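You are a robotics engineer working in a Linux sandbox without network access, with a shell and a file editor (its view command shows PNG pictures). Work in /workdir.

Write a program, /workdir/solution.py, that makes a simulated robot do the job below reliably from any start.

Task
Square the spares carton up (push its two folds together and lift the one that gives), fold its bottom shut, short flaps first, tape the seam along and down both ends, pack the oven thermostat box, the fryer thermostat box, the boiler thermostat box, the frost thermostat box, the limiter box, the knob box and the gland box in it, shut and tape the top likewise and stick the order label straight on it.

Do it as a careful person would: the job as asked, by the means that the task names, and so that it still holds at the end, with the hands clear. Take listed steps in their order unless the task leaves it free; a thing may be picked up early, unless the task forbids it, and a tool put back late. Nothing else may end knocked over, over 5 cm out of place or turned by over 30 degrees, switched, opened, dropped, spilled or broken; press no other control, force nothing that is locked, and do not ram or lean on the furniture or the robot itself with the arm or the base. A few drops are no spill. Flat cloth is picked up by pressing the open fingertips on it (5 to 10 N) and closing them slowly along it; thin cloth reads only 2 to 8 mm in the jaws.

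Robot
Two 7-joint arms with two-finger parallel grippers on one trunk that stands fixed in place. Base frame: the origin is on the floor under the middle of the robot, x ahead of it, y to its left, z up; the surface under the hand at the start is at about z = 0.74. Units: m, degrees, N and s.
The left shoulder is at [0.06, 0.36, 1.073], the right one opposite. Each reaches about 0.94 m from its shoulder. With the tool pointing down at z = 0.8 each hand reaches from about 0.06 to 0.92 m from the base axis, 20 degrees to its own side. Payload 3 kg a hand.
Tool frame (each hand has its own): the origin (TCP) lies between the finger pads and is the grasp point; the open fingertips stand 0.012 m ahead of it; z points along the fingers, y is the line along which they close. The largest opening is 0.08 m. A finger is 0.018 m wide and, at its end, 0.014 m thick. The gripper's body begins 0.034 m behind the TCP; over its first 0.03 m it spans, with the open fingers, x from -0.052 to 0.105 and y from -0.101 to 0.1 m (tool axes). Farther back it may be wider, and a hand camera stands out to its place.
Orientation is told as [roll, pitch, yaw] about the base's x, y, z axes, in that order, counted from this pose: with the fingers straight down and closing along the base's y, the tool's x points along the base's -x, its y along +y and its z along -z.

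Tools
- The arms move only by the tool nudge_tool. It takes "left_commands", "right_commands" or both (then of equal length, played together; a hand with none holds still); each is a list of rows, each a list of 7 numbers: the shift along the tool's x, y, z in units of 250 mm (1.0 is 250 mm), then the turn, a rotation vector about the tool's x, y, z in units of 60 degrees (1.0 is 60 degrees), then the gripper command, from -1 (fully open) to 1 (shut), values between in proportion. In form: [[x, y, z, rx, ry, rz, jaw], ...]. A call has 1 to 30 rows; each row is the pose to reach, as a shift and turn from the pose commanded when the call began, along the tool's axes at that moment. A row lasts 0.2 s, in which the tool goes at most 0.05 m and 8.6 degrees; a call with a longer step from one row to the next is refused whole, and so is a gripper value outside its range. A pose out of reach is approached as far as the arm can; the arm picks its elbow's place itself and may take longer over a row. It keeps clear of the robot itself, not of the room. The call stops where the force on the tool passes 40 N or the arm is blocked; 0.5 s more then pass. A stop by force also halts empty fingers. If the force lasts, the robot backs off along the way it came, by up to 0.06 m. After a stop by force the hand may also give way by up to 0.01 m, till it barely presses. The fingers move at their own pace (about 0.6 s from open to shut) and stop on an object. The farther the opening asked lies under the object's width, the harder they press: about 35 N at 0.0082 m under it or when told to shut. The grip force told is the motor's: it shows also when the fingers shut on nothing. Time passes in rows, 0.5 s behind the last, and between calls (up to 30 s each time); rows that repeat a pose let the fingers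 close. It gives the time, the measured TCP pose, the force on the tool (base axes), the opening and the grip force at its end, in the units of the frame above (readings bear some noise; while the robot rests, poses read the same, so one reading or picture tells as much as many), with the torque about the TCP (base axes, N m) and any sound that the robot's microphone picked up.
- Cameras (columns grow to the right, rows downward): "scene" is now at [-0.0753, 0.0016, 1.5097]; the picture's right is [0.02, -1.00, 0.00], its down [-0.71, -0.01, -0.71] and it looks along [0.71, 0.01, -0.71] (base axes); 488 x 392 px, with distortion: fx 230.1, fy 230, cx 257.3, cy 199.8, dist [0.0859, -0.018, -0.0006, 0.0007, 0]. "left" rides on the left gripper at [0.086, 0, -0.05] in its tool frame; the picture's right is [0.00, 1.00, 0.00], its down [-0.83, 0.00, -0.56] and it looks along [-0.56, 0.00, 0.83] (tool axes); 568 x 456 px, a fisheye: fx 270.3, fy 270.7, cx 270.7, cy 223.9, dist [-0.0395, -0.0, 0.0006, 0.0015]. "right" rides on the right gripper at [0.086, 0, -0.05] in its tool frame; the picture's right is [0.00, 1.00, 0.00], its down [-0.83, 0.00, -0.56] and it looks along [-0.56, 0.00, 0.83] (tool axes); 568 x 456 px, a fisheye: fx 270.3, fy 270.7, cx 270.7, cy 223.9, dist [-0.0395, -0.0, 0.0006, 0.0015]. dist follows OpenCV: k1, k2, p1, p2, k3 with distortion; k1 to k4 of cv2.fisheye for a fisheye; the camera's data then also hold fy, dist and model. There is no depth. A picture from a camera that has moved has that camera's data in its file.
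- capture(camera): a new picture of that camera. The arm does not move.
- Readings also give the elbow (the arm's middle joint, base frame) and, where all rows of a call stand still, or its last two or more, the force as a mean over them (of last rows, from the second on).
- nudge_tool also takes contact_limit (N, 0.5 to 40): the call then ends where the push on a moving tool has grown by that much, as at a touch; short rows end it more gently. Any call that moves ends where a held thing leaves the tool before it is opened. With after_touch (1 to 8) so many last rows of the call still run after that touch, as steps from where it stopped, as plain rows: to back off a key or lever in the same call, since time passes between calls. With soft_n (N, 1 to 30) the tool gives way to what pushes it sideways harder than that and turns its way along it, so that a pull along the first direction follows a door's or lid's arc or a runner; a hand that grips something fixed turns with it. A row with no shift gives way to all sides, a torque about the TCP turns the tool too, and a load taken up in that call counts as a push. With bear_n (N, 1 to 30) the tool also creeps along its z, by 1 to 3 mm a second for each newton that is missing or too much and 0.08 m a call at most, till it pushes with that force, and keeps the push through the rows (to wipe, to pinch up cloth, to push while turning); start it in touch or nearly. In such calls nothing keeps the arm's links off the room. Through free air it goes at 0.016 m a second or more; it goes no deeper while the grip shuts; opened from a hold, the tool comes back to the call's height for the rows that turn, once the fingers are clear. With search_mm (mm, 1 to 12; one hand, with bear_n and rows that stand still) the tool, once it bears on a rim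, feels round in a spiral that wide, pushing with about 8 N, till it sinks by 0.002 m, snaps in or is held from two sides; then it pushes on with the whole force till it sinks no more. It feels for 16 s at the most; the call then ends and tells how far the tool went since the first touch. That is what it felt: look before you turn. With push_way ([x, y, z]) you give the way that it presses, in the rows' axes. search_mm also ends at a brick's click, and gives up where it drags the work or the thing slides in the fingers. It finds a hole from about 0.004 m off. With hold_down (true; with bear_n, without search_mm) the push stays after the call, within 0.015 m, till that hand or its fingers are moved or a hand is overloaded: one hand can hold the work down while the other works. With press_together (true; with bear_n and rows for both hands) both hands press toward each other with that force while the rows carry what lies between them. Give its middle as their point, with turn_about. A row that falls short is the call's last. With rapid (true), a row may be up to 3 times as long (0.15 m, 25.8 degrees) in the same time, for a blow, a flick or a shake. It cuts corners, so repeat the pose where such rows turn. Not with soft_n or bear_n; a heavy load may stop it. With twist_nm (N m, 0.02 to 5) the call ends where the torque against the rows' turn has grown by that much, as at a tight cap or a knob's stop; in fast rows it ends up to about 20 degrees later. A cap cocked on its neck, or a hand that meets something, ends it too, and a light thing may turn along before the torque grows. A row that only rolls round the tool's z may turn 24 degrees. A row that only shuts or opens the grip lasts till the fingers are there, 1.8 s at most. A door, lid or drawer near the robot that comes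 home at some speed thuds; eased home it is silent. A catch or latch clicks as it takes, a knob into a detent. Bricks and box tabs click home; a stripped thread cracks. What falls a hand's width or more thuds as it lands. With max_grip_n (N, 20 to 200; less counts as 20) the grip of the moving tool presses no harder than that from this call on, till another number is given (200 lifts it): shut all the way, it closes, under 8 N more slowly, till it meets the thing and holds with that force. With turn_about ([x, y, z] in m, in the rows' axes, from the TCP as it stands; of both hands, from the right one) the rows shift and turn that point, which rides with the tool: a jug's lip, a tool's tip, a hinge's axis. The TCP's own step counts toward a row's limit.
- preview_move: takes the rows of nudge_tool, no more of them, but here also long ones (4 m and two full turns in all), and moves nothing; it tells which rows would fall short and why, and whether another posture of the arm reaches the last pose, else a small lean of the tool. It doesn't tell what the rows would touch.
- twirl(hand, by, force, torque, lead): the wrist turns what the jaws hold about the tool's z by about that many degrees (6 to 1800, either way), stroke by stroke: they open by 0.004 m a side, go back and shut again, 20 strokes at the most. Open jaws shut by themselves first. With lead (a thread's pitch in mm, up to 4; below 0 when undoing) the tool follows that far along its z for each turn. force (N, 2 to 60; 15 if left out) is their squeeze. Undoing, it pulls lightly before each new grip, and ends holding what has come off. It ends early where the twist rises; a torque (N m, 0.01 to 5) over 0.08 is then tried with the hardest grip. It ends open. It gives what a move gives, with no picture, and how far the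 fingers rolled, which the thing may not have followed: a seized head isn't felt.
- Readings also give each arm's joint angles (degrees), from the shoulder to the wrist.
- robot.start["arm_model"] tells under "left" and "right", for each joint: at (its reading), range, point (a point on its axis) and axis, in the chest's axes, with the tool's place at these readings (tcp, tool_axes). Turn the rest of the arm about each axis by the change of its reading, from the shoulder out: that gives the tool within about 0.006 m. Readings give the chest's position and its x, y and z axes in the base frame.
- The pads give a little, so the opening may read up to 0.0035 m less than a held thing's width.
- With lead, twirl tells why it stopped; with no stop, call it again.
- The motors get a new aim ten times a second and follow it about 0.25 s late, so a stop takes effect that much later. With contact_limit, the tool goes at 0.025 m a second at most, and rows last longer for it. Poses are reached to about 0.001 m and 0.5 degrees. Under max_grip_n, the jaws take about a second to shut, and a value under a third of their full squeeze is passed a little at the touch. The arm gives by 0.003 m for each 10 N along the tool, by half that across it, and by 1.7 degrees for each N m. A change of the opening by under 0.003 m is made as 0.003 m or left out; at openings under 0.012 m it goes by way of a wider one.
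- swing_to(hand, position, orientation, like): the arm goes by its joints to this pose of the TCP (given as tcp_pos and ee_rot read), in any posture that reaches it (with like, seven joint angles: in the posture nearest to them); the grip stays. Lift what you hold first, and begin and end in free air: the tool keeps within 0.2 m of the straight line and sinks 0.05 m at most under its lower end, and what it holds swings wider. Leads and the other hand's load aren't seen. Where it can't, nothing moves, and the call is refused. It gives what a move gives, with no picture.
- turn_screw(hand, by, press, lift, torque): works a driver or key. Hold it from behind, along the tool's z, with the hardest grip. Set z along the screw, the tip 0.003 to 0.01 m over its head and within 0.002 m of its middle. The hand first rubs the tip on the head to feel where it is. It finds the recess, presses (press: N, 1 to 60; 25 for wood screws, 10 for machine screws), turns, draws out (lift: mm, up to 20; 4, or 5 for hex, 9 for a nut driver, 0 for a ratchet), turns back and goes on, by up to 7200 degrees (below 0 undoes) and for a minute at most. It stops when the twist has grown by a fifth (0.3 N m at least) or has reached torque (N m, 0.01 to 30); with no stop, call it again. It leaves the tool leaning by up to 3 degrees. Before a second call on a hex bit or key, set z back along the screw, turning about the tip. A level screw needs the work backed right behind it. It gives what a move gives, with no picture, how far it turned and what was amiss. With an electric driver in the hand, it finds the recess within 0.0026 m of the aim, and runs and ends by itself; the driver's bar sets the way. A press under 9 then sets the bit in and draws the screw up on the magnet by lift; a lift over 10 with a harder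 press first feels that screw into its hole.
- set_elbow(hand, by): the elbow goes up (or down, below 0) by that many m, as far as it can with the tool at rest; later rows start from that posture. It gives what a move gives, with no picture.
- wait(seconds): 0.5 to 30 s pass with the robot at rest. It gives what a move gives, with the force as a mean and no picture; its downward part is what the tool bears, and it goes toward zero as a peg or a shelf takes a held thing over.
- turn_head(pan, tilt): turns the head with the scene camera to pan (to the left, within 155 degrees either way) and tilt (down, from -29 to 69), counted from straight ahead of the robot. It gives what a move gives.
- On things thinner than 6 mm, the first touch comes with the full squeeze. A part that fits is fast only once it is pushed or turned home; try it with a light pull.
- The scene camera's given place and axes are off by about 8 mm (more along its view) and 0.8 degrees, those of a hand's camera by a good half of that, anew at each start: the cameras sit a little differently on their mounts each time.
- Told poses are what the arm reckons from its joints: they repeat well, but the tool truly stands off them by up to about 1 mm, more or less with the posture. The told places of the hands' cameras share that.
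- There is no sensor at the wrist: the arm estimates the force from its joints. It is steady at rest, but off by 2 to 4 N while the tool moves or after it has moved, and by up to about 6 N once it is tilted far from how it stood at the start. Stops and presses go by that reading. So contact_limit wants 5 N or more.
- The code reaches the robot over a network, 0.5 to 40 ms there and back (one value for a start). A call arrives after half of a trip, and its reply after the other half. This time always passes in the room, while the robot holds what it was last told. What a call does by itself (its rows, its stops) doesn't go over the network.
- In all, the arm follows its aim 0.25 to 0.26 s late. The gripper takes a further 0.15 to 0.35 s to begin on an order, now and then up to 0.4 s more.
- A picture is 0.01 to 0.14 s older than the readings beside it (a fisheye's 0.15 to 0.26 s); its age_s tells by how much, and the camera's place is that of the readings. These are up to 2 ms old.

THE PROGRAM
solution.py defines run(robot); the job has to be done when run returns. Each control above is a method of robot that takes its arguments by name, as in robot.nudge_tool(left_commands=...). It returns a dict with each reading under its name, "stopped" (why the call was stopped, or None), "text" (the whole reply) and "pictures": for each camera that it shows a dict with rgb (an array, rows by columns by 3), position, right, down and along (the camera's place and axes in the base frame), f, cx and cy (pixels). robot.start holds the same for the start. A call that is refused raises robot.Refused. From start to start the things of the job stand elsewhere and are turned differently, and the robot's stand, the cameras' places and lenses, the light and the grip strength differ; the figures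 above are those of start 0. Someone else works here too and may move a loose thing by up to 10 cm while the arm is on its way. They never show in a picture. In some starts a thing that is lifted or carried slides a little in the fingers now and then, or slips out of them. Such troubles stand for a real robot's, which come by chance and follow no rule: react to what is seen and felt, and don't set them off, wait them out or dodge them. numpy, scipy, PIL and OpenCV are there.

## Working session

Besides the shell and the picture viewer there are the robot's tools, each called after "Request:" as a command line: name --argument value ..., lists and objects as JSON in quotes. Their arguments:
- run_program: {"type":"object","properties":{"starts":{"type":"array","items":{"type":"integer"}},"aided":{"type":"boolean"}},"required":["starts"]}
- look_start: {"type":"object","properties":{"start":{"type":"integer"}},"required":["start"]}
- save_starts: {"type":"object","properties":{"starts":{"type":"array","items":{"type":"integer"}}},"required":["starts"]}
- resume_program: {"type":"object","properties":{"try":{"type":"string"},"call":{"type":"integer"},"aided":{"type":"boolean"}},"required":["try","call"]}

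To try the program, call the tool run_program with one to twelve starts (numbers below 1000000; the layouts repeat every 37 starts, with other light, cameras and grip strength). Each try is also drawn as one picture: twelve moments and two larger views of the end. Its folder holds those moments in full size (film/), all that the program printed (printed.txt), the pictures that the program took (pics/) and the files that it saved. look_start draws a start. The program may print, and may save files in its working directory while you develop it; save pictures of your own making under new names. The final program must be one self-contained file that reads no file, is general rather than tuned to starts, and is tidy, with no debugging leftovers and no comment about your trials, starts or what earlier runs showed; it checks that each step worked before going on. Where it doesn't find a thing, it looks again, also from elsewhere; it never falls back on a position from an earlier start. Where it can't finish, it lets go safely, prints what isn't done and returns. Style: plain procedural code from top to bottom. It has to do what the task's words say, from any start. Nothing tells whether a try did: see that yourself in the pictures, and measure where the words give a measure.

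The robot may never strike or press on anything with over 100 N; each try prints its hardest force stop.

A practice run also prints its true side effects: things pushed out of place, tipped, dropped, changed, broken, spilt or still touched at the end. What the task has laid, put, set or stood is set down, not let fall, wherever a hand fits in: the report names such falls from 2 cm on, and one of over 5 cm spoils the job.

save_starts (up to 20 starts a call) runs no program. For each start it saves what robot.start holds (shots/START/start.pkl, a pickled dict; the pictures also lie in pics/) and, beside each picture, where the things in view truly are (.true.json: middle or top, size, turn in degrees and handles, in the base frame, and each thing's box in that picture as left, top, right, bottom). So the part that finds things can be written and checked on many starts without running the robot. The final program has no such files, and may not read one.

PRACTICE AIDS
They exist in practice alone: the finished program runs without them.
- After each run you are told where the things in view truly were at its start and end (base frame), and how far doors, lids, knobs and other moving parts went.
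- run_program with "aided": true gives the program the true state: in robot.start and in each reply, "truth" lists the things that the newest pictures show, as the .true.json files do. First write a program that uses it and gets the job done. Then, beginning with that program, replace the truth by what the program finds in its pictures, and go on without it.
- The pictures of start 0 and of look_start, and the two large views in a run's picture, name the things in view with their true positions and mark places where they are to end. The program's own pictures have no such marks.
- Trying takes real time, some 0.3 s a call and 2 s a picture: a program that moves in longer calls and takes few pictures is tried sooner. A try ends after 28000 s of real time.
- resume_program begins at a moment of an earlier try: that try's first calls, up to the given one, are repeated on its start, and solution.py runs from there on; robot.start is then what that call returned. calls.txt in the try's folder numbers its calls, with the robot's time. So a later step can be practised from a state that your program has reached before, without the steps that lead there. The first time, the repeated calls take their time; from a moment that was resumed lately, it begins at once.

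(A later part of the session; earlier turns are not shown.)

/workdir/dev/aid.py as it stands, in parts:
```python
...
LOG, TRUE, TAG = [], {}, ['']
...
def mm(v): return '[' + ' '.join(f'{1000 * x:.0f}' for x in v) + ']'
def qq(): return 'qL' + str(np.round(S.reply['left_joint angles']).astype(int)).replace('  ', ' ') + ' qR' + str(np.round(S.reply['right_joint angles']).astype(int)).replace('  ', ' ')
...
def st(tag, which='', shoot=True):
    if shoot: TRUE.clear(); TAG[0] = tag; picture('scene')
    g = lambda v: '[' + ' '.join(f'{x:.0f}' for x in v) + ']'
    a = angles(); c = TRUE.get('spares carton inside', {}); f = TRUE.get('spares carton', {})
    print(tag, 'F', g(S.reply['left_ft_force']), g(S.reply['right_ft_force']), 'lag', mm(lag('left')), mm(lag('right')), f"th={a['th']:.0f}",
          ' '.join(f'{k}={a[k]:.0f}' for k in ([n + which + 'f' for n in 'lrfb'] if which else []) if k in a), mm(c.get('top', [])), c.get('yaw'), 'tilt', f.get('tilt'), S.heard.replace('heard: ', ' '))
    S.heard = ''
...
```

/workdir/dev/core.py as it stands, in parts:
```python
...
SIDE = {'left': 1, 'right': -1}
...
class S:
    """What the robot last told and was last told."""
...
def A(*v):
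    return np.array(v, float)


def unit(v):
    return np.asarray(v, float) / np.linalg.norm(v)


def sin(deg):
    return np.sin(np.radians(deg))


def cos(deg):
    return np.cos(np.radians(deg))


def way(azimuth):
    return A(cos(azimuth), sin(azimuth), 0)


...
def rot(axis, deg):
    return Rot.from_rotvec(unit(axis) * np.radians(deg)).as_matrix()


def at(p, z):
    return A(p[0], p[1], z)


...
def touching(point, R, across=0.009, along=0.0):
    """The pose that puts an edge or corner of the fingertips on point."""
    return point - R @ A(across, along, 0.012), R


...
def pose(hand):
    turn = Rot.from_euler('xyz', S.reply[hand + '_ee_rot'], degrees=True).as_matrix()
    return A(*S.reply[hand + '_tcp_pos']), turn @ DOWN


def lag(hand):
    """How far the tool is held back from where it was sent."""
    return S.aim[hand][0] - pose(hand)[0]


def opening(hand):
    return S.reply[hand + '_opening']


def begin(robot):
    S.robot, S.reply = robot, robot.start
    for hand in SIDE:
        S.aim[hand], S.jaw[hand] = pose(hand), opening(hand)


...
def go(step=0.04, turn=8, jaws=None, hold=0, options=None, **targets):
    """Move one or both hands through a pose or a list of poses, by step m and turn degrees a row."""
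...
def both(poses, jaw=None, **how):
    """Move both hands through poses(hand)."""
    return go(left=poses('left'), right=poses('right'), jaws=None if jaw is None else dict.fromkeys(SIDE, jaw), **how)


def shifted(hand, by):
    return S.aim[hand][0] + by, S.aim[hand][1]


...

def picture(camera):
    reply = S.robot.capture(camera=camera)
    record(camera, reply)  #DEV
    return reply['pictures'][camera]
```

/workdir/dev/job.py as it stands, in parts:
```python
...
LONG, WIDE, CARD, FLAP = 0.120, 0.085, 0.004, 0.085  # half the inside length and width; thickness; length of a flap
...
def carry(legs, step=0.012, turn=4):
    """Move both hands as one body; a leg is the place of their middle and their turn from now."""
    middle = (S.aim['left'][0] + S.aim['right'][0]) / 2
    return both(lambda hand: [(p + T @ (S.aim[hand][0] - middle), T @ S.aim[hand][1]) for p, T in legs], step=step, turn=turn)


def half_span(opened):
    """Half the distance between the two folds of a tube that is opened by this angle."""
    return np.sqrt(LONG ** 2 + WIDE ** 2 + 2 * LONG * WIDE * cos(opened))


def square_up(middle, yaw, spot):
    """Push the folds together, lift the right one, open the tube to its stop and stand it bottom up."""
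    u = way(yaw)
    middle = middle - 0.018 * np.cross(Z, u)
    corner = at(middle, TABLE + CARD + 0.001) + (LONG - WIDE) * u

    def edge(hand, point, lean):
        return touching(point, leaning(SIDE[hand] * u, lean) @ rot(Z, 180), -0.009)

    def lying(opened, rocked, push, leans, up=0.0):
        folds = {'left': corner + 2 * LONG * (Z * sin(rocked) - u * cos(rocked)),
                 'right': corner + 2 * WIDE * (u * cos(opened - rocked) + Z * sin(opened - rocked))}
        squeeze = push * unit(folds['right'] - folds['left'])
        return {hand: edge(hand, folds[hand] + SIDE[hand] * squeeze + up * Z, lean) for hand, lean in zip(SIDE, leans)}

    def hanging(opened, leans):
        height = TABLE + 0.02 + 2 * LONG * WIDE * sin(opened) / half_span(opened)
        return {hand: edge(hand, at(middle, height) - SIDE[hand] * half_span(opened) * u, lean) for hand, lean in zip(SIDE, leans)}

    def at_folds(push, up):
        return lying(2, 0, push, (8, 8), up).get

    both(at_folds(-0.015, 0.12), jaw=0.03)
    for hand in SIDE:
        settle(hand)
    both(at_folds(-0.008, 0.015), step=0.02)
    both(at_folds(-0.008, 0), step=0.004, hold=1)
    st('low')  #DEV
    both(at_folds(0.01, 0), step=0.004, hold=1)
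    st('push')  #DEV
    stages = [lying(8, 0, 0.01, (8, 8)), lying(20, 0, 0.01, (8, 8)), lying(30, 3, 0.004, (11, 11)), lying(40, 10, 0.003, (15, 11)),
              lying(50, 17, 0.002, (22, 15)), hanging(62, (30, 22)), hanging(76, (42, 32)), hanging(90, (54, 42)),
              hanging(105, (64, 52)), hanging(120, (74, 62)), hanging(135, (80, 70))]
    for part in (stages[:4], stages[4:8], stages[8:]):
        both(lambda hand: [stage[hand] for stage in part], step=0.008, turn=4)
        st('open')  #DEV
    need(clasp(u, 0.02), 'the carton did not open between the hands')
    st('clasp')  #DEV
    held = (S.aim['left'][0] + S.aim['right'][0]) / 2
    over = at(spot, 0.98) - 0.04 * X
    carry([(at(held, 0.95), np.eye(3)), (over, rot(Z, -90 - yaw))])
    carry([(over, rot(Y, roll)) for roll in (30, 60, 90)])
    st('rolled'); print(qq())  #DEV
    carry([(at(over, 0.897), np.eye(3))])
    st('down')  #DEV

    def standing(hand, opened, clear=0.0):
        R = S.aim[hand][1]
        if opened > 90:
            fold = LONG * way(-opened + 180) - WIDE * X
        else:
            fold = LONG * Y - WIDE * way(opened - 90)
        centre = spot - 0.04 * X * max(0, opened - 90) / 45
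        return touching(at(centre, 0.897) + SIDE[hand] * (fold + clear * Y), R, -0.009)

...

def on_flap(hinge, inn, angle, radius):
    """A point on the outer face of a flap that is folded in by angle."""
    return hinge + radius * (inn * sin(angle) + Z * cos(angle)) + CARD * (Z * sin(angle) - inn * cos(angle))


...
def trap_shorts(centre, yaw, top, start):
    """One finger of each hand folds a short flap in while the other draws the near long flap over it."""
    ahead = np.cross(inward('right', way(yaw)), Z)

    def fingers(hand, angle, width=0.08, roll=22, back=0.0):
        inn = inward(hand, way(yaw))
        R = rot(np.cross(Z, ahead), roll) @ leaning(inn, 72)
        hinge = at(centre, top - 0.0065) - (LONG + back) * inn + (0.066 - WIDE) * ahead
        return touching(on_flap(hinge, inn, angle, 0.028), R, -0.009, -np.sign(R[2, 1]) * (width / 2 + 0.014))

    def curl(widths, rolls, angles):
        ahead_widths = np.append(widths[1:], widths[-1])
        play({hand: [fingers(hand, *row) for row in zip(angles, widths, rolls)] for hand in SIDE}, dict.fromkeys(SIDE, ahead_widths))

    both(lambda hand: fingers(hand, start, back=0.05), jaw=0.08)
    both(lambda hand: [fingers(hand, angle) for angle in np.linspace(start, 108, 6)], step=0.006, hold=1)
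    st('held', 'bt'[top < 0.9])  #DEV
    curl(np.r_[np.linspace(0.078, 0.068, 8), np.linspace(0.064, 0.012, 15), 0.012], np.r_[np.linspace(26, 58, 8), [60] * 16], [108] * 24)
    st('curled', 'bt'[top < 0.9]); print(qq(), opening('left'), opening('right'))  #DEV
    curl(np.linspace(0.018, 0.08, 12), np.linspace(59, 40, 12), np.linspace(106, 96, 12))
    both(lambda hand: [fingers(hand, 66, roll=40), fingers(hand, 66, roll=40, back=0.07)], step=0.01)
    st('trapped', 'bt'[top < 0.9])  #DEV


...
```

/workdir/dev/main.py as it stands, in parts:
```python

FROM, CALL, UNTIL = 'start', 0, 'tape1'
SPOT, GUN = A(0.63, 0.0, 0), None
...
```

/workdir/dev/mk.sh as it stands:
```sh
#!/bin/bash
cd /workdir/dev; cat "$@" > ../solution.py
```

Request:
run_program --starts '[26]' --aided true

```text
start 26: the program ran to its end; ended at 30 s after 25 calls; force stops 0; side effects: none; picture: runs/050_start26/film.png
truly, at the start (base frame, m): spares carton middle [0.629, 0.005, 0.742], turned -80.0 degrees; oven thermostat box middle [0.565, 0.229, 0.76], turned -55.0 degrees; spares carton inside top [0.585, -0.002, 0.828], turned -80.0 degrees; fryer thermostat box middle [0.832, 0.061, 0.76], turned 147.0 degrees; boiler thermostat box middle [0.853, 0.206, 0.76], turned -46.0 degrees; frost thermostat box middle [0.574, 0.402, 0.76], turned 68.0 degrees; limiter box middle [0.675, 0.233, 0.758], turned -30.0 degrees; knob box middle [0.706, 0.436, 0.761], turned -23.0 degrees; gland box middle [0.71, 0.328, 0.755], turned 57.0 degrees; order label middle [0.775, -0.558, 0.815], turned -85.0 degrees; spares carton back bottom flap middle [0.565, -0.178, 0.752], turned to 0.0 degrees (shut 90.0, open 0.0); spares carton back wall middle [0.658, -0.162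, 0.752], turned to 178.0 degrees (shut 90.0, open 0.0); spares carton back top flap middle [0.75, -0.146, 0.752], turned to 0.0 degrees (shut 90.0, open 0.0); red tape gun middle [0.656, -0.393, 0.769], turned 3.0 degrees; spares carton front bottom flap middle [0.536, -0.011, 0.742], turned to 0.0 degrees (shut 90.0, open 0.0); spares carton left bottom flap middle [0.534, 0.025, 0.749], turned to 0.0 degrees (shut 90.0, open 0.0)
truly, at the end (base frame, m): spares carton middle [0.631, -0.004, 0.742], turned -80.0 degrees; oven thermostat box middle [0.565, 0.229, 0.76], turned -55.0 degrees; spares carton inside top [0.587, -0.013, 0.828], turned -80.0 degrees; fryer thermostat box middle [0.832, 0.061, 0.76], turned 147.0 degrees; boiler thermostat box middle [0.853, 0.206, 0.76], turned -46.0 degrees; frost thermostat box middle [0.574, 0.402, 0.76], turned 68.0 degrees; limiter box middle [0.675, 0.233, 0.758], turned -30.0 degrees; knob box middle [0.706, 0.436, 0.761], turned -23.0 degrees; gland box middle [0.71, 0.328, 0.755], turned 57.0 degrees; order label middle [0.775, -0.558, 0.815], turned -85.0 degrees; spares carton back wall middle [0.662, -0.172, 0.752], turned to 178.0 degrees (shut 90.0, open 0.0); spares carton left wall middle [0.625, 0.03, 0.749], turned to 2.0 degrees (shut 90.0, open 0.0); spares carton back bottom flap middle [0.569, -0.188, 0.752], turned to 0.0 degrees (shut 90.0, open 0.0); spares carton left bottom flap middle [0.536, 0.014, 0.749], turned to 0.0 degrees (shut 90.0, open 0.0); spares carton front bottom flap middle [0.539, -0.021, 0.742], turned to 0.0 degrees (shut 90.0, open 0.0); spares carton left top flap middle [0.713, 0.046, 0.749], turned to 0.0 degrees (shut 90.0, open 0.0)
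truly, parts that move: spares carton back bottom flap turns from 90 (shut) to 0 (open) degrees: 0 at the start, 0 to 0 on the way, 0 at the end; spares carton back wall turns from 90 (shut) to 0 (open) degrees: 178 at the start, 178 to 178 on the way, 178 at the end; spares carton back top flap turns from 90 (shut) to 0 (open) degrees: 0 at the start, 0 to 0 on the way, 0 at the end; spares carton front bottom flap turns from 90 (shut) to 0 (open) degrees: 0 at the start, 0 to 0 on the way, 0 at the end; spares carton left bottom flap turns from 90 (shut) to 0 (open) degrees: 0 at the start, 0 to 0 on the way, 0 at the end; spares carton left wall turns from 90 (shut) to 0 (open) degrees: 2 at the start, 2 to 2 on the way, 2 at the end; spares carton left top flap turns from 90 (shut) to 0 (open) degrees: 0 at the start, 0 to 0 on the way, 0 at the end
== start call 0 t 0.0
[ 0.63 -0.08  0.  ] (array([ 0.61494727, -0.41217481,  0.        ]), 3.0)
low F [-0 0 3] [0 -3 1] lag [-0 0 0] [-0 0 1] th=2  [585 -2 828] -80.0 tilt 0 
push F [-3 19 4] [3 -19 -1] lag [0 -8 1] [-2 10 -1] th=2  [586 -2 828] -80.0 tilt 0 
open F [3 -0 1] [0 -1 -1] lag [0 -0 0] [-1 0 0] th=2  [587 -13 828] -80.0 tilt 0 
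open F [2 1 1] [-0 -0 -1] lag [-1 -0 -0] [0 0 0] th=2  [587 -13 828] -80.0 tilt 0 
open F [2 -0 0] [-1 -2 -2] lag [-0 -1 0] [-0 1 0] th=2  [587 -13 828] -80.0 tilt 0 
TROUBLE the carton did not open between the hands qL[ -41  72  76 117  65  13 -146] qR[ -14  34  18 107  64  73 -137]
end F [2 1 2] [-0 -0 -1] lag [-0 -0 0] [0 -1 0] th=2 lbf=0 fbf=0 bbf=0 [587 -13 828] -80.0 tilt 0
```

```bash
cd /workdir/dev; head -14 ../runs/050_start26/calls.txt; cat > m2.py <<'E'

def run(robot):
    begin(robot); u = way(-80); print(list(robot.start.keys())[-3:], qq())
    print([mm(pose(h)[0] + pose(h)[1] @ A(-0.009, 0, 0.012)) for h in SIDE]); picture('left'); picture('right')
    S.aim['left'] = shifted('left', 0.008 * u); S.aim['right'] = shifted('right', -0.01 * u)
    for k in range(8):
        go(left=S.aim['left'], right=shifted('right', 0.004 * Z - 0.0003 * u), hold=1); st(f'up{k}'); picture('right'); print(TRUE.get('spares carton', {}).get('centre'))
E
./mk.sh core.py aid.py job.py m2.py
```

```text
1 2.2 s nudge_tool
2 2.2 s capture
3 5.7 s nudge_tool
4 7.5 s nudge_tool
5 9.0 s nudge_tool
6 9.0 s capture
7 10.8 s nudge_tool
8 10.8 s capture
9 14.3 s nudge_tool
10 14.3 s capture
11 18.1 s nudge_tool
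12 18.1 s capture
13 20.5 s nudge_tool
14 20.5 s capture
```

Request:
resume_program --try "050_start26" --call 7 --aided true

```text
start 26: the program ran to its end; ended at 19 s after 26 calls; force stops 0; side effects: none; picture: runs/051_start26/film.png
truly, at the start (base frame, m): spares carton middle [0.629, 0.005, 0.742], turned -80.0 degrees; oven thermostat box middle [0.565, 0.229, 0.76], turned -55.0 degrees; spares carton inside top [0.585, -0.002, 0.828], turned -80.0 degrees; fryer thermostat box middle [0.832, 0.061, 0.76], turned 147.0 degrees; boiler thermostat box middle [0.853, 0.206, 0.76], turned -46.0 degrees; frost thermostat box middle [0.574, 0.402, 0.76], turned 68.0 degrees; limiter box middle [0.675, 0.233, 0.758], turned -30.0 degrees; knob box middle [0.706, 0.436, 0.761], turned -23.0 degrees; gland box middle [0.71, 0.328, 0.755], turned 57.0 degrees; order label middle [0.775, -0.558, 0.815], turned -85.0 degrees; spares carton back bottom flap middle [0.565, -0.178, 0.752], turned to 0.0 degrees (shut 90.0, open 0.0); spares carton back wall middle [0.658, -0.162, 0.752], turned to 178.0 degrees (shut 90.0, open 0.0); spares carton back top flap middle [0.75, -0.146, 0.752], turned to 0.0 degrees (shut 90.0, open 0.0); red tape gun middle [0.656, -0.393, 0.769], turned 3.0 degrees; spares carton front bottom flap middle [0.536, -0.011, 0.742], turned to 0.0 degrees (shut 90.0, open 0.0); spares carton left bottom flap middle [0.534, 0.025, 0.749], turned to 0.0 degrees (shut 90.0, open 0.0)
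truly, at the end (base frame, m): spares carton middle [0.631, -0.004, 0.742], turned -80.0 degrees; oven thermostat box middle [0.565, 0.229, 0.76], turned -55.0 degrees; spares carton inside top [0.588, -0.011, 0.829], turned -80.0 degrees; fryer thermostat box middle [0.832, 0.061, 0.76], turned 147.0 degrees; frost thermostat box middle [0.574, 0.402, 0.76], turned 68.0 degrees; limiter box middle [0.675, 0.233, 0.758], turned -30.0 degrees; knob box middle [0.706, 0.436, 0.761], turned -23.0 degrees; gland box middle [0.71, 0.328, 0.755], turned 57.0 degrees; order label middle [0.775, -0.558, 0.815], turned -85.0 degrees; spares carton left wall middle [0.625, 0.031, 0.749], turned to 2.0 degrees (shut 90.0, open 0.0); red tape gun middle [0.656, -0.389, 0.769], turned 5.0 degrees; spares carton right bottom flap middle [0.579, -0.221, 0.745], turned to -0.0 degrees (shut 90.0, open 0.0); spares carton back wall middle [0.661, -0.171, 0.752], turned to 178.0 degrees (shut 90.0, open 0.0); spares carton left bottom flap middle [0.537, 0.015, 0.749], turned to 0.0 degrees (shut 90.0, open 0.0); spares carton back bottom flap middle [0.569, -0.187, 0.752], turned to 0.0 degrees (shut 90.0, open 0.0); spares carton right top flap middle [0.756, -0.19, 0.745], turned to 0.0 degrees (shut 90.0, open 0.0)
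truly, parts that move: spares carton back bottom flap turns from 90 (shut) to 0 (open) degrees: 0 at the start, 0 to 0 on the way, 0 at the end; spares carton back wall turns from 90 (shut) to 0 (open) degrees: 178 at the start, 178 to 178 on the way, 178 at the end; spares carton back top flap turns from 90 (shut) to 0 (open) degrees: 0 at the start, 0 to 0 on the way, 0 at the end; spares carton front bottom flap turns from 90 (shut) to 0 (open) degrees: 0 at the start, 0 to 0 on the way, -0 at the end; spares carton left bottom flap turns from 90 (shut) to 0 (open) degrees: 0 at the start, 0 to 0 on the way, 0 at the end; spares carton left wall turns from 90 (shut) to 0 (open) degrees: 2 at the start, 2 to 2 on the way, 2 at the end; spares carton left top flap turns from 90 (shut) to 0 (open) degrees: 0 at the start, 0 to 0 on the way, -0 at the end; spares carton right bottom flap turns from 90 (shut) to 0 (open) degrees: -0 at the start, -0 to -0 on the way, -0 at the end
['truth', 'pictures', 'arm_model'] qL[ 16 36  6 121  8 19 -66] qR[  8  39  -2 111  18  31 -109]
['[592 119 745]', '[662 -282 751]']
up0 F [1 0 2] [0 -0 2] lag [1 1 -1] [-0 0 0] th=2  [587 -12 829] -80.0 tilt 0 
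[0.631, -0.003, 0.742]
up1 F [1 1 2] [-1 -2 -0] lag [1 0 -0] [0 1 2] th=2  [588 -11 829] -80.0 tilt 0 
[0.631, -0.004, 0.742]
up2 F [1 1 2] [-0 -1 -0] lag [1 0 -0] [0 1 1] th=2  [588 -11 829] -80.0 tilt 0 
[0.631, -0.004, 0.742]
up3 F [1 1 2] [0 -1 0] lag [1 0 -0] [0 0 1] th=2  [588 -11 829] -80.0 tilt 0 
[0.631, -0.004, 0.742]
up4 F [1 1 1] [0 -2 -0] lag [1 0 -0] [0 1 1] th=2  [588 -11 829] -80.0 tilt 0 
[0.631, -0.004, 0.742]
up5 F [1 1 1] [0 -3 -1] lag [1 0 -0] [1 1 2] th=2  [588 -11 829] -80.0 tilt 0 
[0.631, -0.004, 0.742]
up6 F [1 1 2] [0 -2 -1] lag [1 0 -0] [0 1 1] th=2  [588 -11 829] -80.0 tilt 0 
[0.631, -0.004, 0.742]
up7 F [1 1 2] [0 -1 -1] lag [1 0 -0] [-0 1 1] th=2  [588 -11 829] -80.0 tilt 0 
[0.631, -0.004, 0.742]
```

```bash
cd /workdir; python3 dev/lp.py 1.0 4 r0:8 r:120,0,440,260
```

```text
/workdir/runs/051_start26/ 8 (520, 1280, 3)
```

View /workdir/view/a.png

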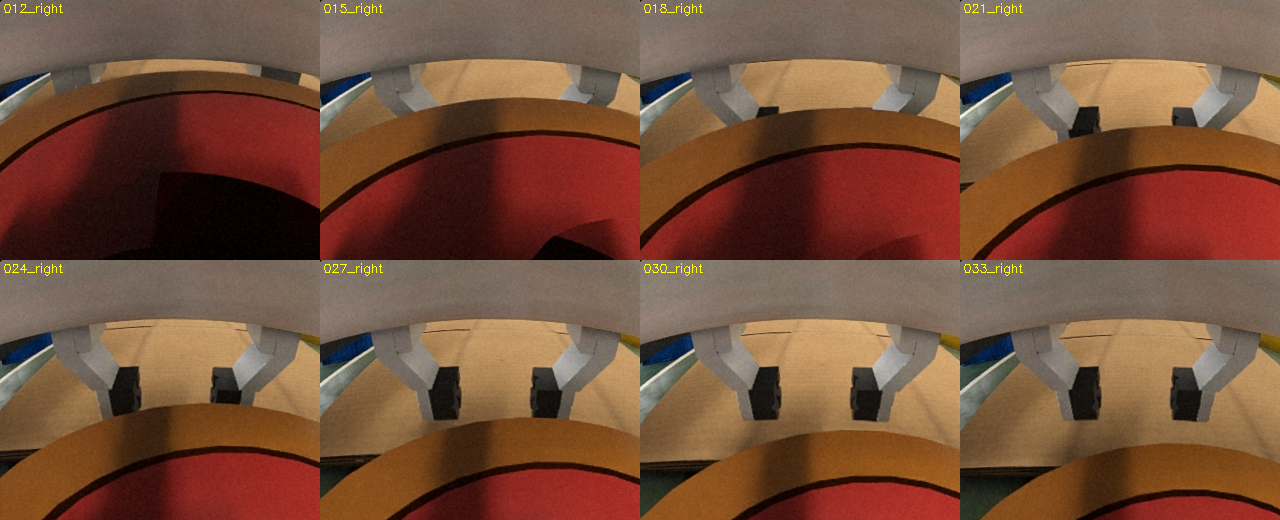

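```bash
cd /workdir/dev; python3 - <<'E'
s=open('job.py').read()
s=s.replace("TABLE + CARD + 0.001) + (LONG - WIDE) * u","TABLE + CARD + 0.0005) + (LONG - WIDE) * u")
s=s.replace("(u * cos(opened - rocked) + Z * sin(opened - rocked))}","(u * cos(opened - rocked) + Z * sin(opened - rocked)) - 0.003 * Z}")
s=s.replace("lying(2, 0, push, (8, 8), up)","lying(2, 0, push, (9, 6.5), up)").replace("lying(8, 0, 0.01, (8, 8)), lying(20, 0, 0.01, (8, 8))","lying(8, 0, 0.01, (9, 8)), lying(20, 0, 0.008, (9, 11))")
open('job.py','w').write(s)
E
./mk.sh core.py aid.py job.py main.py
```

```text
(no output)
```

Request:
run_program --starts '[26]' --aided true

```text
start 26: the program ran to its end; ended at 21 s after 14 calls; force stops 1, the hardest at 40 N; side effects: sp carton is still touched; sp carton back is still touched; picture: runs/052_start26/film.png
truly, at the start (base frame, m): spares carton middle [0.629, 0.005, 0.742], turned -80.0 degrees; oven thermostat box middle [0.565, 0.229, 0.76], turned -55.0 degrees; spares carton inside top [0.585, -0.002, 0.828], turned -80.0 degrees; fryer thermostat box middle [0.832, 0.061, 0.76], turned 147.0 degrees; boiler thermostat box middle [0.853, 0.206, 0.76], turned -46.0 degrees; frost thermostat box middle [0.574, 0.402, 0.76], turned 68.0 degrees; limiter box middle [0.675, 0.233, 0.758], turned -30.0 degrees; knob box middle [0.706, 0.436, 0.761], turned -23.0 degrees; gland box middle [0.71, 0.328, 0.755], turned 57.0 degrees; order label middle [0.775, -0.558, 0.815], turned -85.0 degrees; spares carton back bottom flap middle [0.565, -0.178, 0.752], turned to 0.0 degrees (shut 90.0, open 0.0); spares carton back wall middle [0.658, -0.162, 0.752], turned to 178.0 degrees (shut 90.0, open 0.0); spares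 carton back top flap middle [0.75, -0.146, 0.752], turned to 0.0 degrees (shut 90.0, open 0.0); red tape gun middle [0.656, -0.393, 0.769], turned 3.0 degrees; spares carton front bottom flap middle [0.536, -0.011, 0.742], turned to 0.0 degrees (shut 90.0, open 0.0); spares carton left bottom flap middle [0.534, 0.025, 0.749], turned to 0.0 degrees (shut 90.0, open 0.0)
truly, at the end (base frame, m): spares carton middle [0.649, -0.066, 0.835], turned -79.0 degrees; oven thermostat box middle [0.565, 0.229, 0.76], turned -55.0 degrees; spares carton inside top [0.618, -0.141, 0.889], turned -79.0 degrees; fryer thermostat box middle [0.832, 0.061, 0.76], turned 147.0 degrees; boiler thermostat box middle [0.853, 0.206, 0.76], turned -46.0 degrees; frost thermostat box middle [0.574, 0.402, 0.76], turned 68.0 degrees; limiter box middle [0.675, 0.233, 0.758], turned -30.0 degrees; knob box middle [0.706, 0.436, 0.761], turned -23.0 degrees; gland box middle [0.71, 0.328, 0.755], turned 57.0 degrees; order label middle [0.775, -0.558, 0.815], turned -85.0 degrees; spares carton left wall middle [0.637, -0.004, 1.013], turned to 132.7 degrees (shut 90.0, open 0.0); spares carton right wall middle [0.666, -0.156, 0.826], turned to 132.7 degrees (shut 90.0, open 0.0); spares carton left bottom flap middle [0.549, -0.02, 1.013], turned to 0.0 degrees (shut 90.0, open 0.0); spares carton back wall middle [0.654, -0.093, 1.005], turned to 47.3 degrees (shut 90.0, open 0.0); spares carton right bottom flap middle [0.577, -0.172, 0.826], turned to 0.0 degrees (shut 90.0, open 0.0); spares carton back bottom flap middle [0.561, -0.11, 1.005], turned to 0.0 degrees (shut 90.0, open 0.0)
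truly, parts that move: spares carton back bottom flap turns from 90 (shut) to 0 (open) degrees: 0 at the start, 0 to 0 on the way, 0 at the end; spares carton back wall turns from 90 (shut) to 0 (open) degrees: 178 at the start, 47.3 to 178 on the way, 47.3 at the end; spares carton back top flap turns from 90 (shut) to 0 (open) degrees: 0 at the start, 0 to 0 on the way, 0 at the end; spares carton front bottom flap turns from 90 (shut) to 0 (open) degrees: 0 at the start, 0 to 0 on the way, 0 at the end; spares carton left bottom flap turns from 90 (shut) to 0 (open) degrees: 0 at the start, 0 to 0 on the way, 0 at the end; spares carton left wall turns from 90 (shut) to 0 (open) degrees: 2 at the start, 2 to 132.7 on the way, 132.7 at the end; spares carton left top flap turns from 90 (shut) to 0 (open) degrees: 0 at the start, 0 to 0 on the way, 0 at the end; spares carton right bottom flap turns from 90 (shut) to 0 (open) degrees: -0 at the start, -0 to -0 on the way, 0 at the end
== start call 0 t 0.0
[ 0.63 -0.08  0.  ] (array([ 0.61494727, -0.41217481,  0.        ]), 3.0)
low F [0 -0 3] [0 -3 1] lag [-0 -0 0] [0 -0 0] th=2  [585 -2 828] -80.0 tilt 0 
push F [-4 20 4] [4 -20 -0] lag [-0 -8 0] [-1 9 -1] th=2  [586 -2 828] -80.0 tilt 0 
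open F [1 7 2] [2 -8 1] lag [-0 -3 0] [-1 3 -1] th=39  [588 -18 848] -80.0 tilt 10 
open F [2 2 1] [0 -2 -2] lag [0 0 -0] [-0 -0 1] th=90  [599 -86 897] -80.0 tilt 35 
   !! stopped in row 9 (left hand): the force on the tool passed its limit at 40 N (the readings are from after the stop); the commanded pose is now the measured one []
TROUBLE stopped qL[ -42  64  72 119  73  19 -150] qR[ -16  34  19 106  61  74 -136]
end F [3 2 1] [-1 -2 -1] lag [0 0 0] [0 0 0] th=133 lbf=0 rbf=0 bbf=0 [618 -141 889] -79.0 tilt 51
```

```bash
cd /workdir/dev; python3 - <<'E'
s=open('core.py').read()
s=s.replace('''def picture(camera):''','''def elbows_up(*hands):
    """Leaning a hand swings its elbow out until forearm and hand line up; this brings it back with the tool at rest."""
    for hand in hands or SIDE:
        if abs(S.reply[hand + '_joint angles'][2]) > 25:
            S.reply = S.robot.set_elbow(hand=hand, by=0.3)
            print('   elbow', hand, S.reply['stopped'], qq(), mm(lag(hand)))  #DEV


def picture(camera):''')
open('core.py','w').write(s)
s=open('job.py').read()
s=s.replace("hanging(76, (42, 32)), hanging(90, (54, 42)),","hanging(76, (38, 30)), hanging(90, (45, 38)),").replace("hanging(105, (64, 52)), hanging(120, (74, 62)), hanging(135, (80, 70))","hanging(105, (52, 46)), hanging(120, (58, 53)), hanging(135, (64, 60))")
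s=s.replace("""step=0.008, turn=4)
        st('open')  #DEV""","""step=0.008, turn=4)
        st('open'); print(qq())  #DEV
        elbows_up()""")
s=s.replace("""        R = S.aim[hand][1]
        if opened > 90:""","""        R = rot(Z, min(20, (135 - opened) / 2) * SIDE[hand]) @ S.aim[hand][1]
        if opened > 90:""")
open('job.py','w').write(s)
E
./mk.sh core.py aid.py job.py main.py
```

```text
(no output)
```

Request:
run_program --starts '[26]' --aided true

```text
start 26: the program ran to its end; ended at 83 s after 48 calls; force stops 0; side effects: none; picture: runs/053_start26/film.png
truly, at the start (base frame, m): spares carton middle [0.629, 0.005, 0.742], turned -80.0 degrees; oven thermostat box middle [0.565, 0.229, 0.76], turned -55.0 degrees; spares carton inside top [0.585, -0.002, 0.828], turned -80.0 degrees; fryer thermostat box middle [0.832, 0.061, 0.76], turned 147.0 degrees; boiler thermostat box middle [0.853, 0.206, 0.76], turned -46.0 degrees; frost thermostat box middle [0.574, 0.402, 0.76], turned 68.0 degrees; limiter box middle [0.675, 0.233, 0.758], turned -30.0 degrees; knob box middle [0.706, 0.436, 0.761], turned -23.0 degrees; gland box middle [0.71, 0.328, 0.755], turned 57.0 degrees; order label middle [0.775, -0.558, 0.815], turned -85.0 degrees; spares carton back bottom flap middle [0.565, -0.178, 0.752], turned to 0.0 degrees (shut 90.0, open 0.0); spares carton back wall middle [0.658, -0.162, 0.752], turned to 178.0 degrees (shut 90.0, open 0.0); spares carton back top flap middle [0.75, -0.146, 0.752], turned to 0.0 degrees (shut 90.0, open 0.0); red tape gun middle [0.656, -0.393, 0.769], turned 3.0 degrees; spares carton front bottom flap middle [0.536, -0.011, 0.742], turned to 0.0 degrees (shut 90.0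, open 0.0); spares carton left bottom flap middle [0.534, 0.025, 0.749], turned to 0.0 degrees (shut 90.0, open 0.0)
truly, at the end (base frame, m): spares carton middle [0.526, -0.061, 0.876], turned -114.0 degrees; oven thermostat box middle [0.565, 0.229, 0.76], turned -55.0 degrees; fryer thermostat box middle [0.832, 0.061, 0.76], turned 147.0 degrees; boiler thermostat box middle [0.853, 0.206, 0.76], turned -46.0 degrees; frost thermostat box middle [0.574, 0.402, 0.76], turned 68.0 degrees; limiter box middle [0.675, 0.233, 0.758], turned -30.0 degrees; knob box middle [0.706, 0.436, 0.761], turned -23.0 degrees; gland box middle [0.71, 0.328, 0.755], turned 57.0 degrees; order label middle [0.775, -0.558, 0.815], turned -85.0 degrees; spares carton left wall middle [0.655, 0.015, 0.876], turned to 89.4 degrees (shut 90.0, open 0.0); spares carton right wall middle [0.557, -0.208, 0.876], turned to 89.4 degrees (shut 90.0, open 0.0); spares carton left bottom flap middle [0.637, -0.024, 0.926], turned to 85.9 degrees (shut 90.0, open 0.0); spares carton right bottom flap middle [0.574, -0.169, 0.928], turned to 84.1 degrees (shut 90.0, open 0.0); spares carton left top flap middle [0.655, 0.015, 0.787], turned to 0.0 degrees (shut 90.0, open 0.0); spares carton right top flap middle [0.557, -0.208, 0.787], turned to -0.0 degrees (shut 90.0, open 0.0); spares carton back wall middle [0.685, -0.132, 0.876], turned to 90.6 degrees (shut 90.0, open 0.0)
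truly, parts that move: spares carton back bottom flap turns from 90 (shut) to 0 (open) degrees: 0 at the start, 0 to 0 on the way, 0 at the end; spares carton back wall turns from 90 (shut) to 0 (open) degrees: 178 at the start, 45 to 178 on the way, 90.6 at the end; spares carton back top flap turns from 90 (shut) to 0 (open) degrees: 0 at the start, 0 to 0 on the way, 0 at the end; spares carton front bottom flap turns from 90 (shut) to 0 (open) degrees: 0 at the start, 0 to 64.2 on the way, 29.3 at the end; spares carton left bottom flap turns from 90 (shut) to 0 (open) degrees: 0 at the start, 0 to 96.3 on the way, 85.9 at the end; spares carton left wall turns from 90 (shut) to 0 (open) degrees: 2 at the start, 2 to 135 on the way, 89.4 at the end; spares carton left top flap turns from 90 (shut) to 0 (open) degrees: 0 at the start, 0 to 0 on the way, 0 at the end; spares carton right bottom flap turns from 90 (shut) to 0 (open) degrees: -0 at the start, -0 to 96.9 on the way, 84.1 at the end
== start call 0 t 0.0
[ 0.63 -0.08  0.  ] (array([ 0.61494727, -0.41217481,  0.        ]), 3.0)
low F [0 -1 2] [0 -3 1] lag [0 -1 -0] [-0 0 0] th=2  [585 -2 828] -80.0 tilt 0 
push F [-3 21 4] [4 -20 0] lag [-0 -8 0] [-2 10 -1] th=2  [586 -2 828] -80.0 tilt 0 
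open F [2 6 1] [2 -8 0] lag [-1 -3 0] [-1 3 -1] th=40  [589 -18 848] -80.0 tilt 10 
qL[ 7 31 16 125 16 18 -75] qR[  6  30  1 114  17  38 -107]
open F [1 2 1] [0 -2 -2] lag [-0 -0 -0] [-0 -0 -0] th=90  [600 -86 898] -80.0 tilt 35 
qL[ -27  31  53 126  52  18 -111] qR[ -9  27  12 110  40  56 -124]
   elbow left None qL[ -11  24  35 124  66  27 -119] qR[ -9  27  12 110  40  56 -124] [-1 -1 -0]
open F [0 4 2] [1 -5 -3] lag [-0 -1 1] [-1 2 -0] th=135  [610 -145 903] -80.0 tilt 46 
qL[ -16  31  43 118  87  33 -139] qR[ -13  30  17 108  57  68 -132]
   elbow left None qL[  8  25  16 118  95  44 -138] qR[ -13  30  17 108  57  68 -132] [-0 -1 1]
clasp F [1 10 3] [2 -11 -2] lag [-1 -6 1] [-2 5 -0] th=135  [612 -144 903] -80.0 tilt 46 
rolled F [3 12 0] [-1 -13 -2] lag [-2 -6 0] [-1 6 1] th=135  [566 -139 1005] -136.0 tilt 90 
qL[ 2 39 13 99 74 93 -47] qR[-16 40 16 98 59 106 -48]
down F [2 14 -0] [-2 -12 -2] lag [-2 -6 1] [-2 6 0] th=135  [567 -139 922] -136.0 tilt 90 
eased F [3 1 1] [-0 1 -1] lag [0 -0 -0] [-0 -0 0] th=103 ltf=0 [589 -110 921] -114.0 tilt 90 
qL[ -3 33 13 123 89 83 -66] qR[-18 56 14 82 67 95 -46]
free F [2 0 1] [-0 -1 -2] lag [-0 0 -0] [0 0 1] th=103 ltf=0 [589 -110 921] -114.0 tilt 90 
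== shorts call 29 t 46.2
   carton [595 -92 0] -114.0 102.8
creased F [1 0 8] [1 -0 3] lag [0 0 -4] [-0 -1 -2] th=90 lbf=94 rbf=97 fbf=0 bbf=0 [595 -90 921] -114.0 tilt 90 
== trap call 35 t 58.8
   carton [595 -90 0] -114.0 89.7
held F [4 4 8] [-1 -4 5] lag [-1 -1 -3] [-1 0 -2] th=90 lbf=96 rbf=96 fbf=0 [596 -91 921] -114.0 tilt 90 
curled F [6 1 23] [-3 -4 25] lag [-3 -0 -9] [-1 -0 -9] th=90 lbf=88 rbf=88 fbf=64 bbf=0 [608 -97 920] -114.0 tilt 90 
qL[ 6 52 12 76 59 99 111] qR[-11 14 12 138 92 75 89] 0.0132 0.0105
trapped F [2 -0 2] [-0 -1 -3] lag [1 0 0] [0 -0 -0] th=89 lbf=86 rbf=84 fbf=29 [606 -96 921] -114.0 tilt 90 
== turn1 call 45 t 80.6
   carton [606 -97 0] -114.0 89.4
   !! None ['left hand out of reach, approached as far as the arm can: row 8 (row 8: the arm is stretched; short by 0.02 m and 2.0 degrees)']
TROUBLE stopped qL[ 7 82 11 24 55 94 72] qR[-12 -5 12 164 105 62 22]
end F [2 -0 3] [1 -1 -2] lag [0 0 0] [0 0 0] th=89 lbf=86 rbf=84 [606 -96 921] -114.0 tilt 90
```

```bash
cd /workdir/dev; python3 - <<'E'
s=open('job.py').read()
a=s.index("    held = (S.aim['left'][0]");b=s.index("def on_flap")
s=s[:a]+'''    held, over = (S.aim['left'][0] + S.aim['right'][0]) / 2, at(spot, 0.98) - 0.02 * X
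    carry([(at(held, 0.95), np.eye(3)), (over, rot(Z, -90 - yaw))])
    carry([(over, rot(Y, roll)) for roll in (30, 60, 90)])
    st('rolled'); print(qq())  #DEV
    rolled = dict(S.aim)
    squeeze = half_span(135) - ((rolled['left'][0] + rolled['left'][1] @ A(-0.009, 0, 0.012)) - (rolled['right'][0] + rolled['right'][1] @ A(-0.009, 0, 0.012)))[1] / 2

    def standing(hand, opened, seam, z, push):
        fold = LONG * way(seam) - WIDE * way(seam + opened - 180)
        R = rot(Z, (seam - 45) * (0.8 if hand == 'left' else -0.2)) @ rolled[hand][1]
        return touching(at(spot, z) + SIDE[hand] * (fold - push * unit(fold)), R, -0.009)

    both(lambda hand: [standing(hand, 135, seam, z, squeeze) for seam, z in ((45, 0.96), (56, 0.94), (68, 0.92))], step=0.01, turn=4)
    both(lambda hand: standing(hand, 135, 68, 0.897, squeeze), step=0.005)
    st('down'); print(squeeze)  #DEV
    both(lambda hand: [standing(hand, opened, seam, 0.897, 0) for opened, seam in ((125, 75), (112, 84), (100, 90), (75, 90))], step=0.008)
    st('eased', 't'); print(qq())  #DEV
    both(lambda hand: standing(hand, 65, 90, 0.897, -0.03), step=0.012)


'''+s[b:]
s=s.replace("(0.066 - WIDE) * ahead","(0.072 - WIDE) * ahead").replace("width=0.08, roll=22","width=0.08, roll=17")
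a=s.index("    curl(np.r_[");b=s.index("    curl(np.linspace(0.018")
s=s[:a]+'''    rows = np.r_[np.linspace(0.08, 0.072, 9), np.linspace(0.068, 0.012, 15), 0.012], np.r_[np.linspace(21, 56, 9), np.linspace(58, 64, 16)], np.r_[np.linspace(108, 102, 9), np.linspace(100, 93, 16)]
    for k in range(0, 25, 5):
        curl(*[r[k:k + 5] for r in rows])
        st('curled', 'bt'[top < 0.9]); print(opening('left'), opening('right'))  #DEV
'''+s[b:]
s=s.replace("np.linspace(59, 40, 12), np.linspace(106, 96, 12))","np.linspace(62, 40, 12), np.linspace(93, 90, 12))")
open('job.py','w').write(s)
s=open('main.py').read()
s=s.replace("UNTIL = 'start', 0, 'tape1'","UNTIL = 'start', 0, 'flip'")
open('main.py','w').write(s)
E
./mk.sh core.py aid.py job.py main.py
```

```text
(no output)
```

Request:
run_program --starts '[26]' --aided true

```text
start 26: the program ran to its end; ended at 101 s after 64 calls; force stops 1, the hardest at 44 N; side effects: sp carton back bottom is still touched; sp carton front bottom is still touched; picture: runs/054_start26/film.png
truly, at the start (base frame, m): spares carton middle [0.629, 0.005, 0.742], turned -80.0 degrees; oven thermostat box middle [0.565, 0.229, 0.76], turned -55.0 degrees; spares carton inside top [0.585, -0.002, 0.828], turned -80.0 degrees; fryer thermostat box middle [0.832, 0.061, 0.76], turned 147.0 degrees; boiler thermostat box middle [0.853, 0.206, 0.76], turned -46.0 degrees; frost thermostat box middle [0.574, 0.402, 0.76], turned 68.0 degrees; limiter box middle [0.675, 0.233, 0.758], turned -30.0 degrees; knob box middle [0.706, 0.436, 0.761], turned -23.0 degrees; gland box middle [0.71, 0.328, 0.755], turned 57.0 degrees; order label middle [0.775, -0.558, 0.815], turned -85.0 degrees; spares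 carton back bottom flap middle [0.565, -0.178, 0.752], turned to 0.0 degrees (shut 90.0, open 0.0); spares carton back wall middle [0.658, -0.162, 0.752], turned to 178.0 degrees (shut 90.0, open 0.0); spares carton back top flap middle [0.75, -0.146, 0.752], turned to 0.0 degrees (shut 90.0, open 0.0); red tape gun middle [0.656, -0.393, 0.769], turned 3.0 degrees; spares carton front bottom flap middle [0.536, -0.011, 0.742], turned to 0.0 degrees (shut 90.0, open 0.0); spares carton left bottom flap middle [0.534, 0.025, 0.749], turned to 0.0 degrees (shut 90.0, open 0.0)
truly, at the end (base frame, m): spares carton middle [0.629, -0.163, 0.876], turned 0.0 degrees; oven thermostat box middle [0.565, 0.229, 0.76], turned -55.0 degrees; spares carton inside top [0.629, -0.076, 0.921], turned 0.0 degrees; fryer thermostat box middle [0.832, 0.061, 0.76], turned 147.0 degrees; boiler thermostat box middle [0.853, 0.206, 0.76], turned -46.0 degrees; frost thermostat box middle [0.574, 0.402, 0.76], turned 68.0 degrees; limiter box middle [0.675, 0.233, 0.758], turned -30.0 degrees; knob box middle [0.706, 0.436, 0.761], turned -23.0 degrees; gland box middle [0.71, 0.328, 0.755], turned 57.0 degrees; order label middle [0.775, -0.558, 0.815], turned -85.0 degrees; spares carton back bottom flap middle [0.635, 0.009, 0.97], turned to 2.3 degrees (shut 90.0, open 0.0); spares carton front bottom flap middle [0.629, -0.142, 0.965], turned to 29.7 degrees (shut 90.0, open 0.0); spares carton back wall middle [0.635, 0.011, 0.876], turned to 92.1 degrees (shut 90.0, open 0.0); spares carton right bottom flap middle [0.711, -0.075, 0.93], turned to 81.6 degrees (shut 90.0, open 0.0); spares carton left bottom flap middle [0.553, -0.078, 0.925], turned to 88.3 degrees (shut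 90.0, open 0.0); spares carton right wall middle [0.754, -0.076, 0.876], turned to 87.9 degrees (shut 90.0, open 0.0)
truly, parts that move: spares carton back bottom flap turns from 90 (shut) to 0 (open) degrees: 0 at the start, 0 to 2.3 on the way, 2.3 at the end; spares carton back wall turns from 90 (shut) to 0 (open) degrees: 178 at the start, 45 to 178 on the way, 92.1 at the end; spares carton back top flap turns from 90 (shut) to 0 (open) degrees: 0 at the start, 0 to 1 on the way, 1 at the end; spares carton front bottom flap turns from 90 (shut) to 0 (open) degrees: 0 at the start, 0 to 66.6 on the way, 29.7 at the end; spares carton left bottom flap turns from 90 (shut) to 0 (open) degrees: 0 at the start, 0 to 97.1 on the way, 88.3 at the end; spares carton left wall turns from 90 (shut) to 0 (open) degrees: 2 at the start, 2 to 135 on the way, 87.7 at the end; spares carton left top flap turns from 90 (shut) to 0 (open) degrees: 0 at the start, 0 to 0 on the way, 0 at the end; spares carton right bottom flap turns from 90 (shut) to 0 (open) degrees: -0 at the start, -0 to 96.4 on the way, 81.6 at the end
ft None qL[ -10  24  35 124  67  27 -119] qR[ -7  27  11 110  41  56 -125] [-0 -0 -0]
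open F [1 4 2] [1 -5 -2] lag [-0 -1 -0] [-1 2 0] th=135  [610 -145 903] -80.0 tilt 46 
qL[ -16  31  43 118  87  33 -138] qR[ -13  30  18 108  57  67 -132]
   elbow left None qL[  8  25  16 118  95  44 -138] qR[ -13  30  18 109  57  67 -132] [-0 -1 -0]
clasp F [-0 10 2] [1 -11 -2] lag [-1 -5 0] [-2 6 -0] th=135  [612 -145 903] -80.0 tilt 46 
rolled F [3 12 -1] [-1 -13 -1] lag [-3 -6 0] [-2 5 1] th=135  [587 -139 1005] -136.0 tilt 90 
qL[ 2 42 13 94 74 94 -45] qR[-16 43 16 93 59 106 -46]
down F [-1 13 2] [3 -12 -2] lag [-1 -6 1] [-2 7 0] th=135  [628 -145 922] -114.0 tilt 90 
0.003999999999999976
eased F [3 0 1] [-1 -0 -2] lag [0 0 0] [0 0 0] th=103 ltf=0 [629 -99 921] -93.0 tilt 90 
qL[ -4 28 16 133 107 76 -74] qR[-17 65 15 66 59 106 -41]
== shorts call 29 t 48.5
   carton [628 -80 0] -93.0 103.0
creased F [1 -1 9] [-0 -1 5] lag [-0 1 -3] [-0 -1 -3] th=89 lbf=97 rbf=96 fbf=0 bbf=0 [628 -78 921] -92.0 tilt 90 
== trap call 35 t 59.0
   carton [628 -79 0] -92.0 89.1
held F [3 3 9] [0 -3 6] lag [-0 -1 -3] [-0 1 -2] th=89 lbf=96 rbf=96 fbf=0 bbf=0 [628 -79 921] -92.0 tilt 90 
curled F [2 2 10] [-2 -3 9] lag [-0 -0 -4] [-0 1 -3] th=89 lbf=92 rbf=93 fbf=14 bbf=0 [629 -78 921] -92.0 tilt 90 
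0.076 0.0762
curled F [0 3 13] [-2 -5 15] lag [-0 -1 -5] [-0 1 -6] th=88 lbf=88 rbf=85 fbf=28 bbf=0 [633 -77 921] -92.0 tilt 90 
0.0666 0.0693
curled F [1 2 14] [-3 -3 12] lag [-0 0 -5] [0 0 -4] th=88 lbf=88 rbf=85 fbf=42 bbf=0 [633 -77 921] -92.0 tilt 90 
0.0473 0.0466
curled F [2 2 12] [-2 -4 10] lag [1 0 -4] [-0 -1 -4] th=88 lbf=89 rbf=86 fbf=54 bbf=0 [636 -78 921] -91.0 tilt 90 
0.0275 0.0271
curled F [2 1 11] [-1 -2 7] lag [-0 0 -4] [0 -0 -4] th=88 lbf=89 rbf=88 fbf=67 bbf=0 [637 -78 921] -91.0 tilt 90 
0.0118 0.0111
trapped F [2 -1 2] [-1 0 -2] lag [0 -1 -0] [0 -0 -0] th=88 lbf=88 rbf=81 fbf=30 bbf=0 [640 -77 921] -91.0 tilt 90 
== turn1 call 53 t 81.4
   carton [640 -80 0] -91.0 87.7
turned F [2 1 3] [-0 -0 -2] lag [0 -0 -1] [0 -1 0] th=88 lbf=88 rbf=81 fbf=29 bbf=0 [626 -80 921] 0.0 tilt 90 
== longs1 call 60 t 96.2
   carton [629 -80 0] 0.0 87.7
   !! stopped in row 15 (right hand): the force on the tool passed its limit at 44 N (the readings are from after the stop); the commanded pose is now the measured one []
TROUBLE stopped qL[ 10 22 13 111 69 49 62] qR[ 1 17  8 117 66 60 56]
end F [2 3 2] [-0 -4 2] lag [0 0 0] [0 0 0] th=88 lbf=88 rbf=82 fbf=30 bbf=2 [629 -76 921] 0.0 tilt 90
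```

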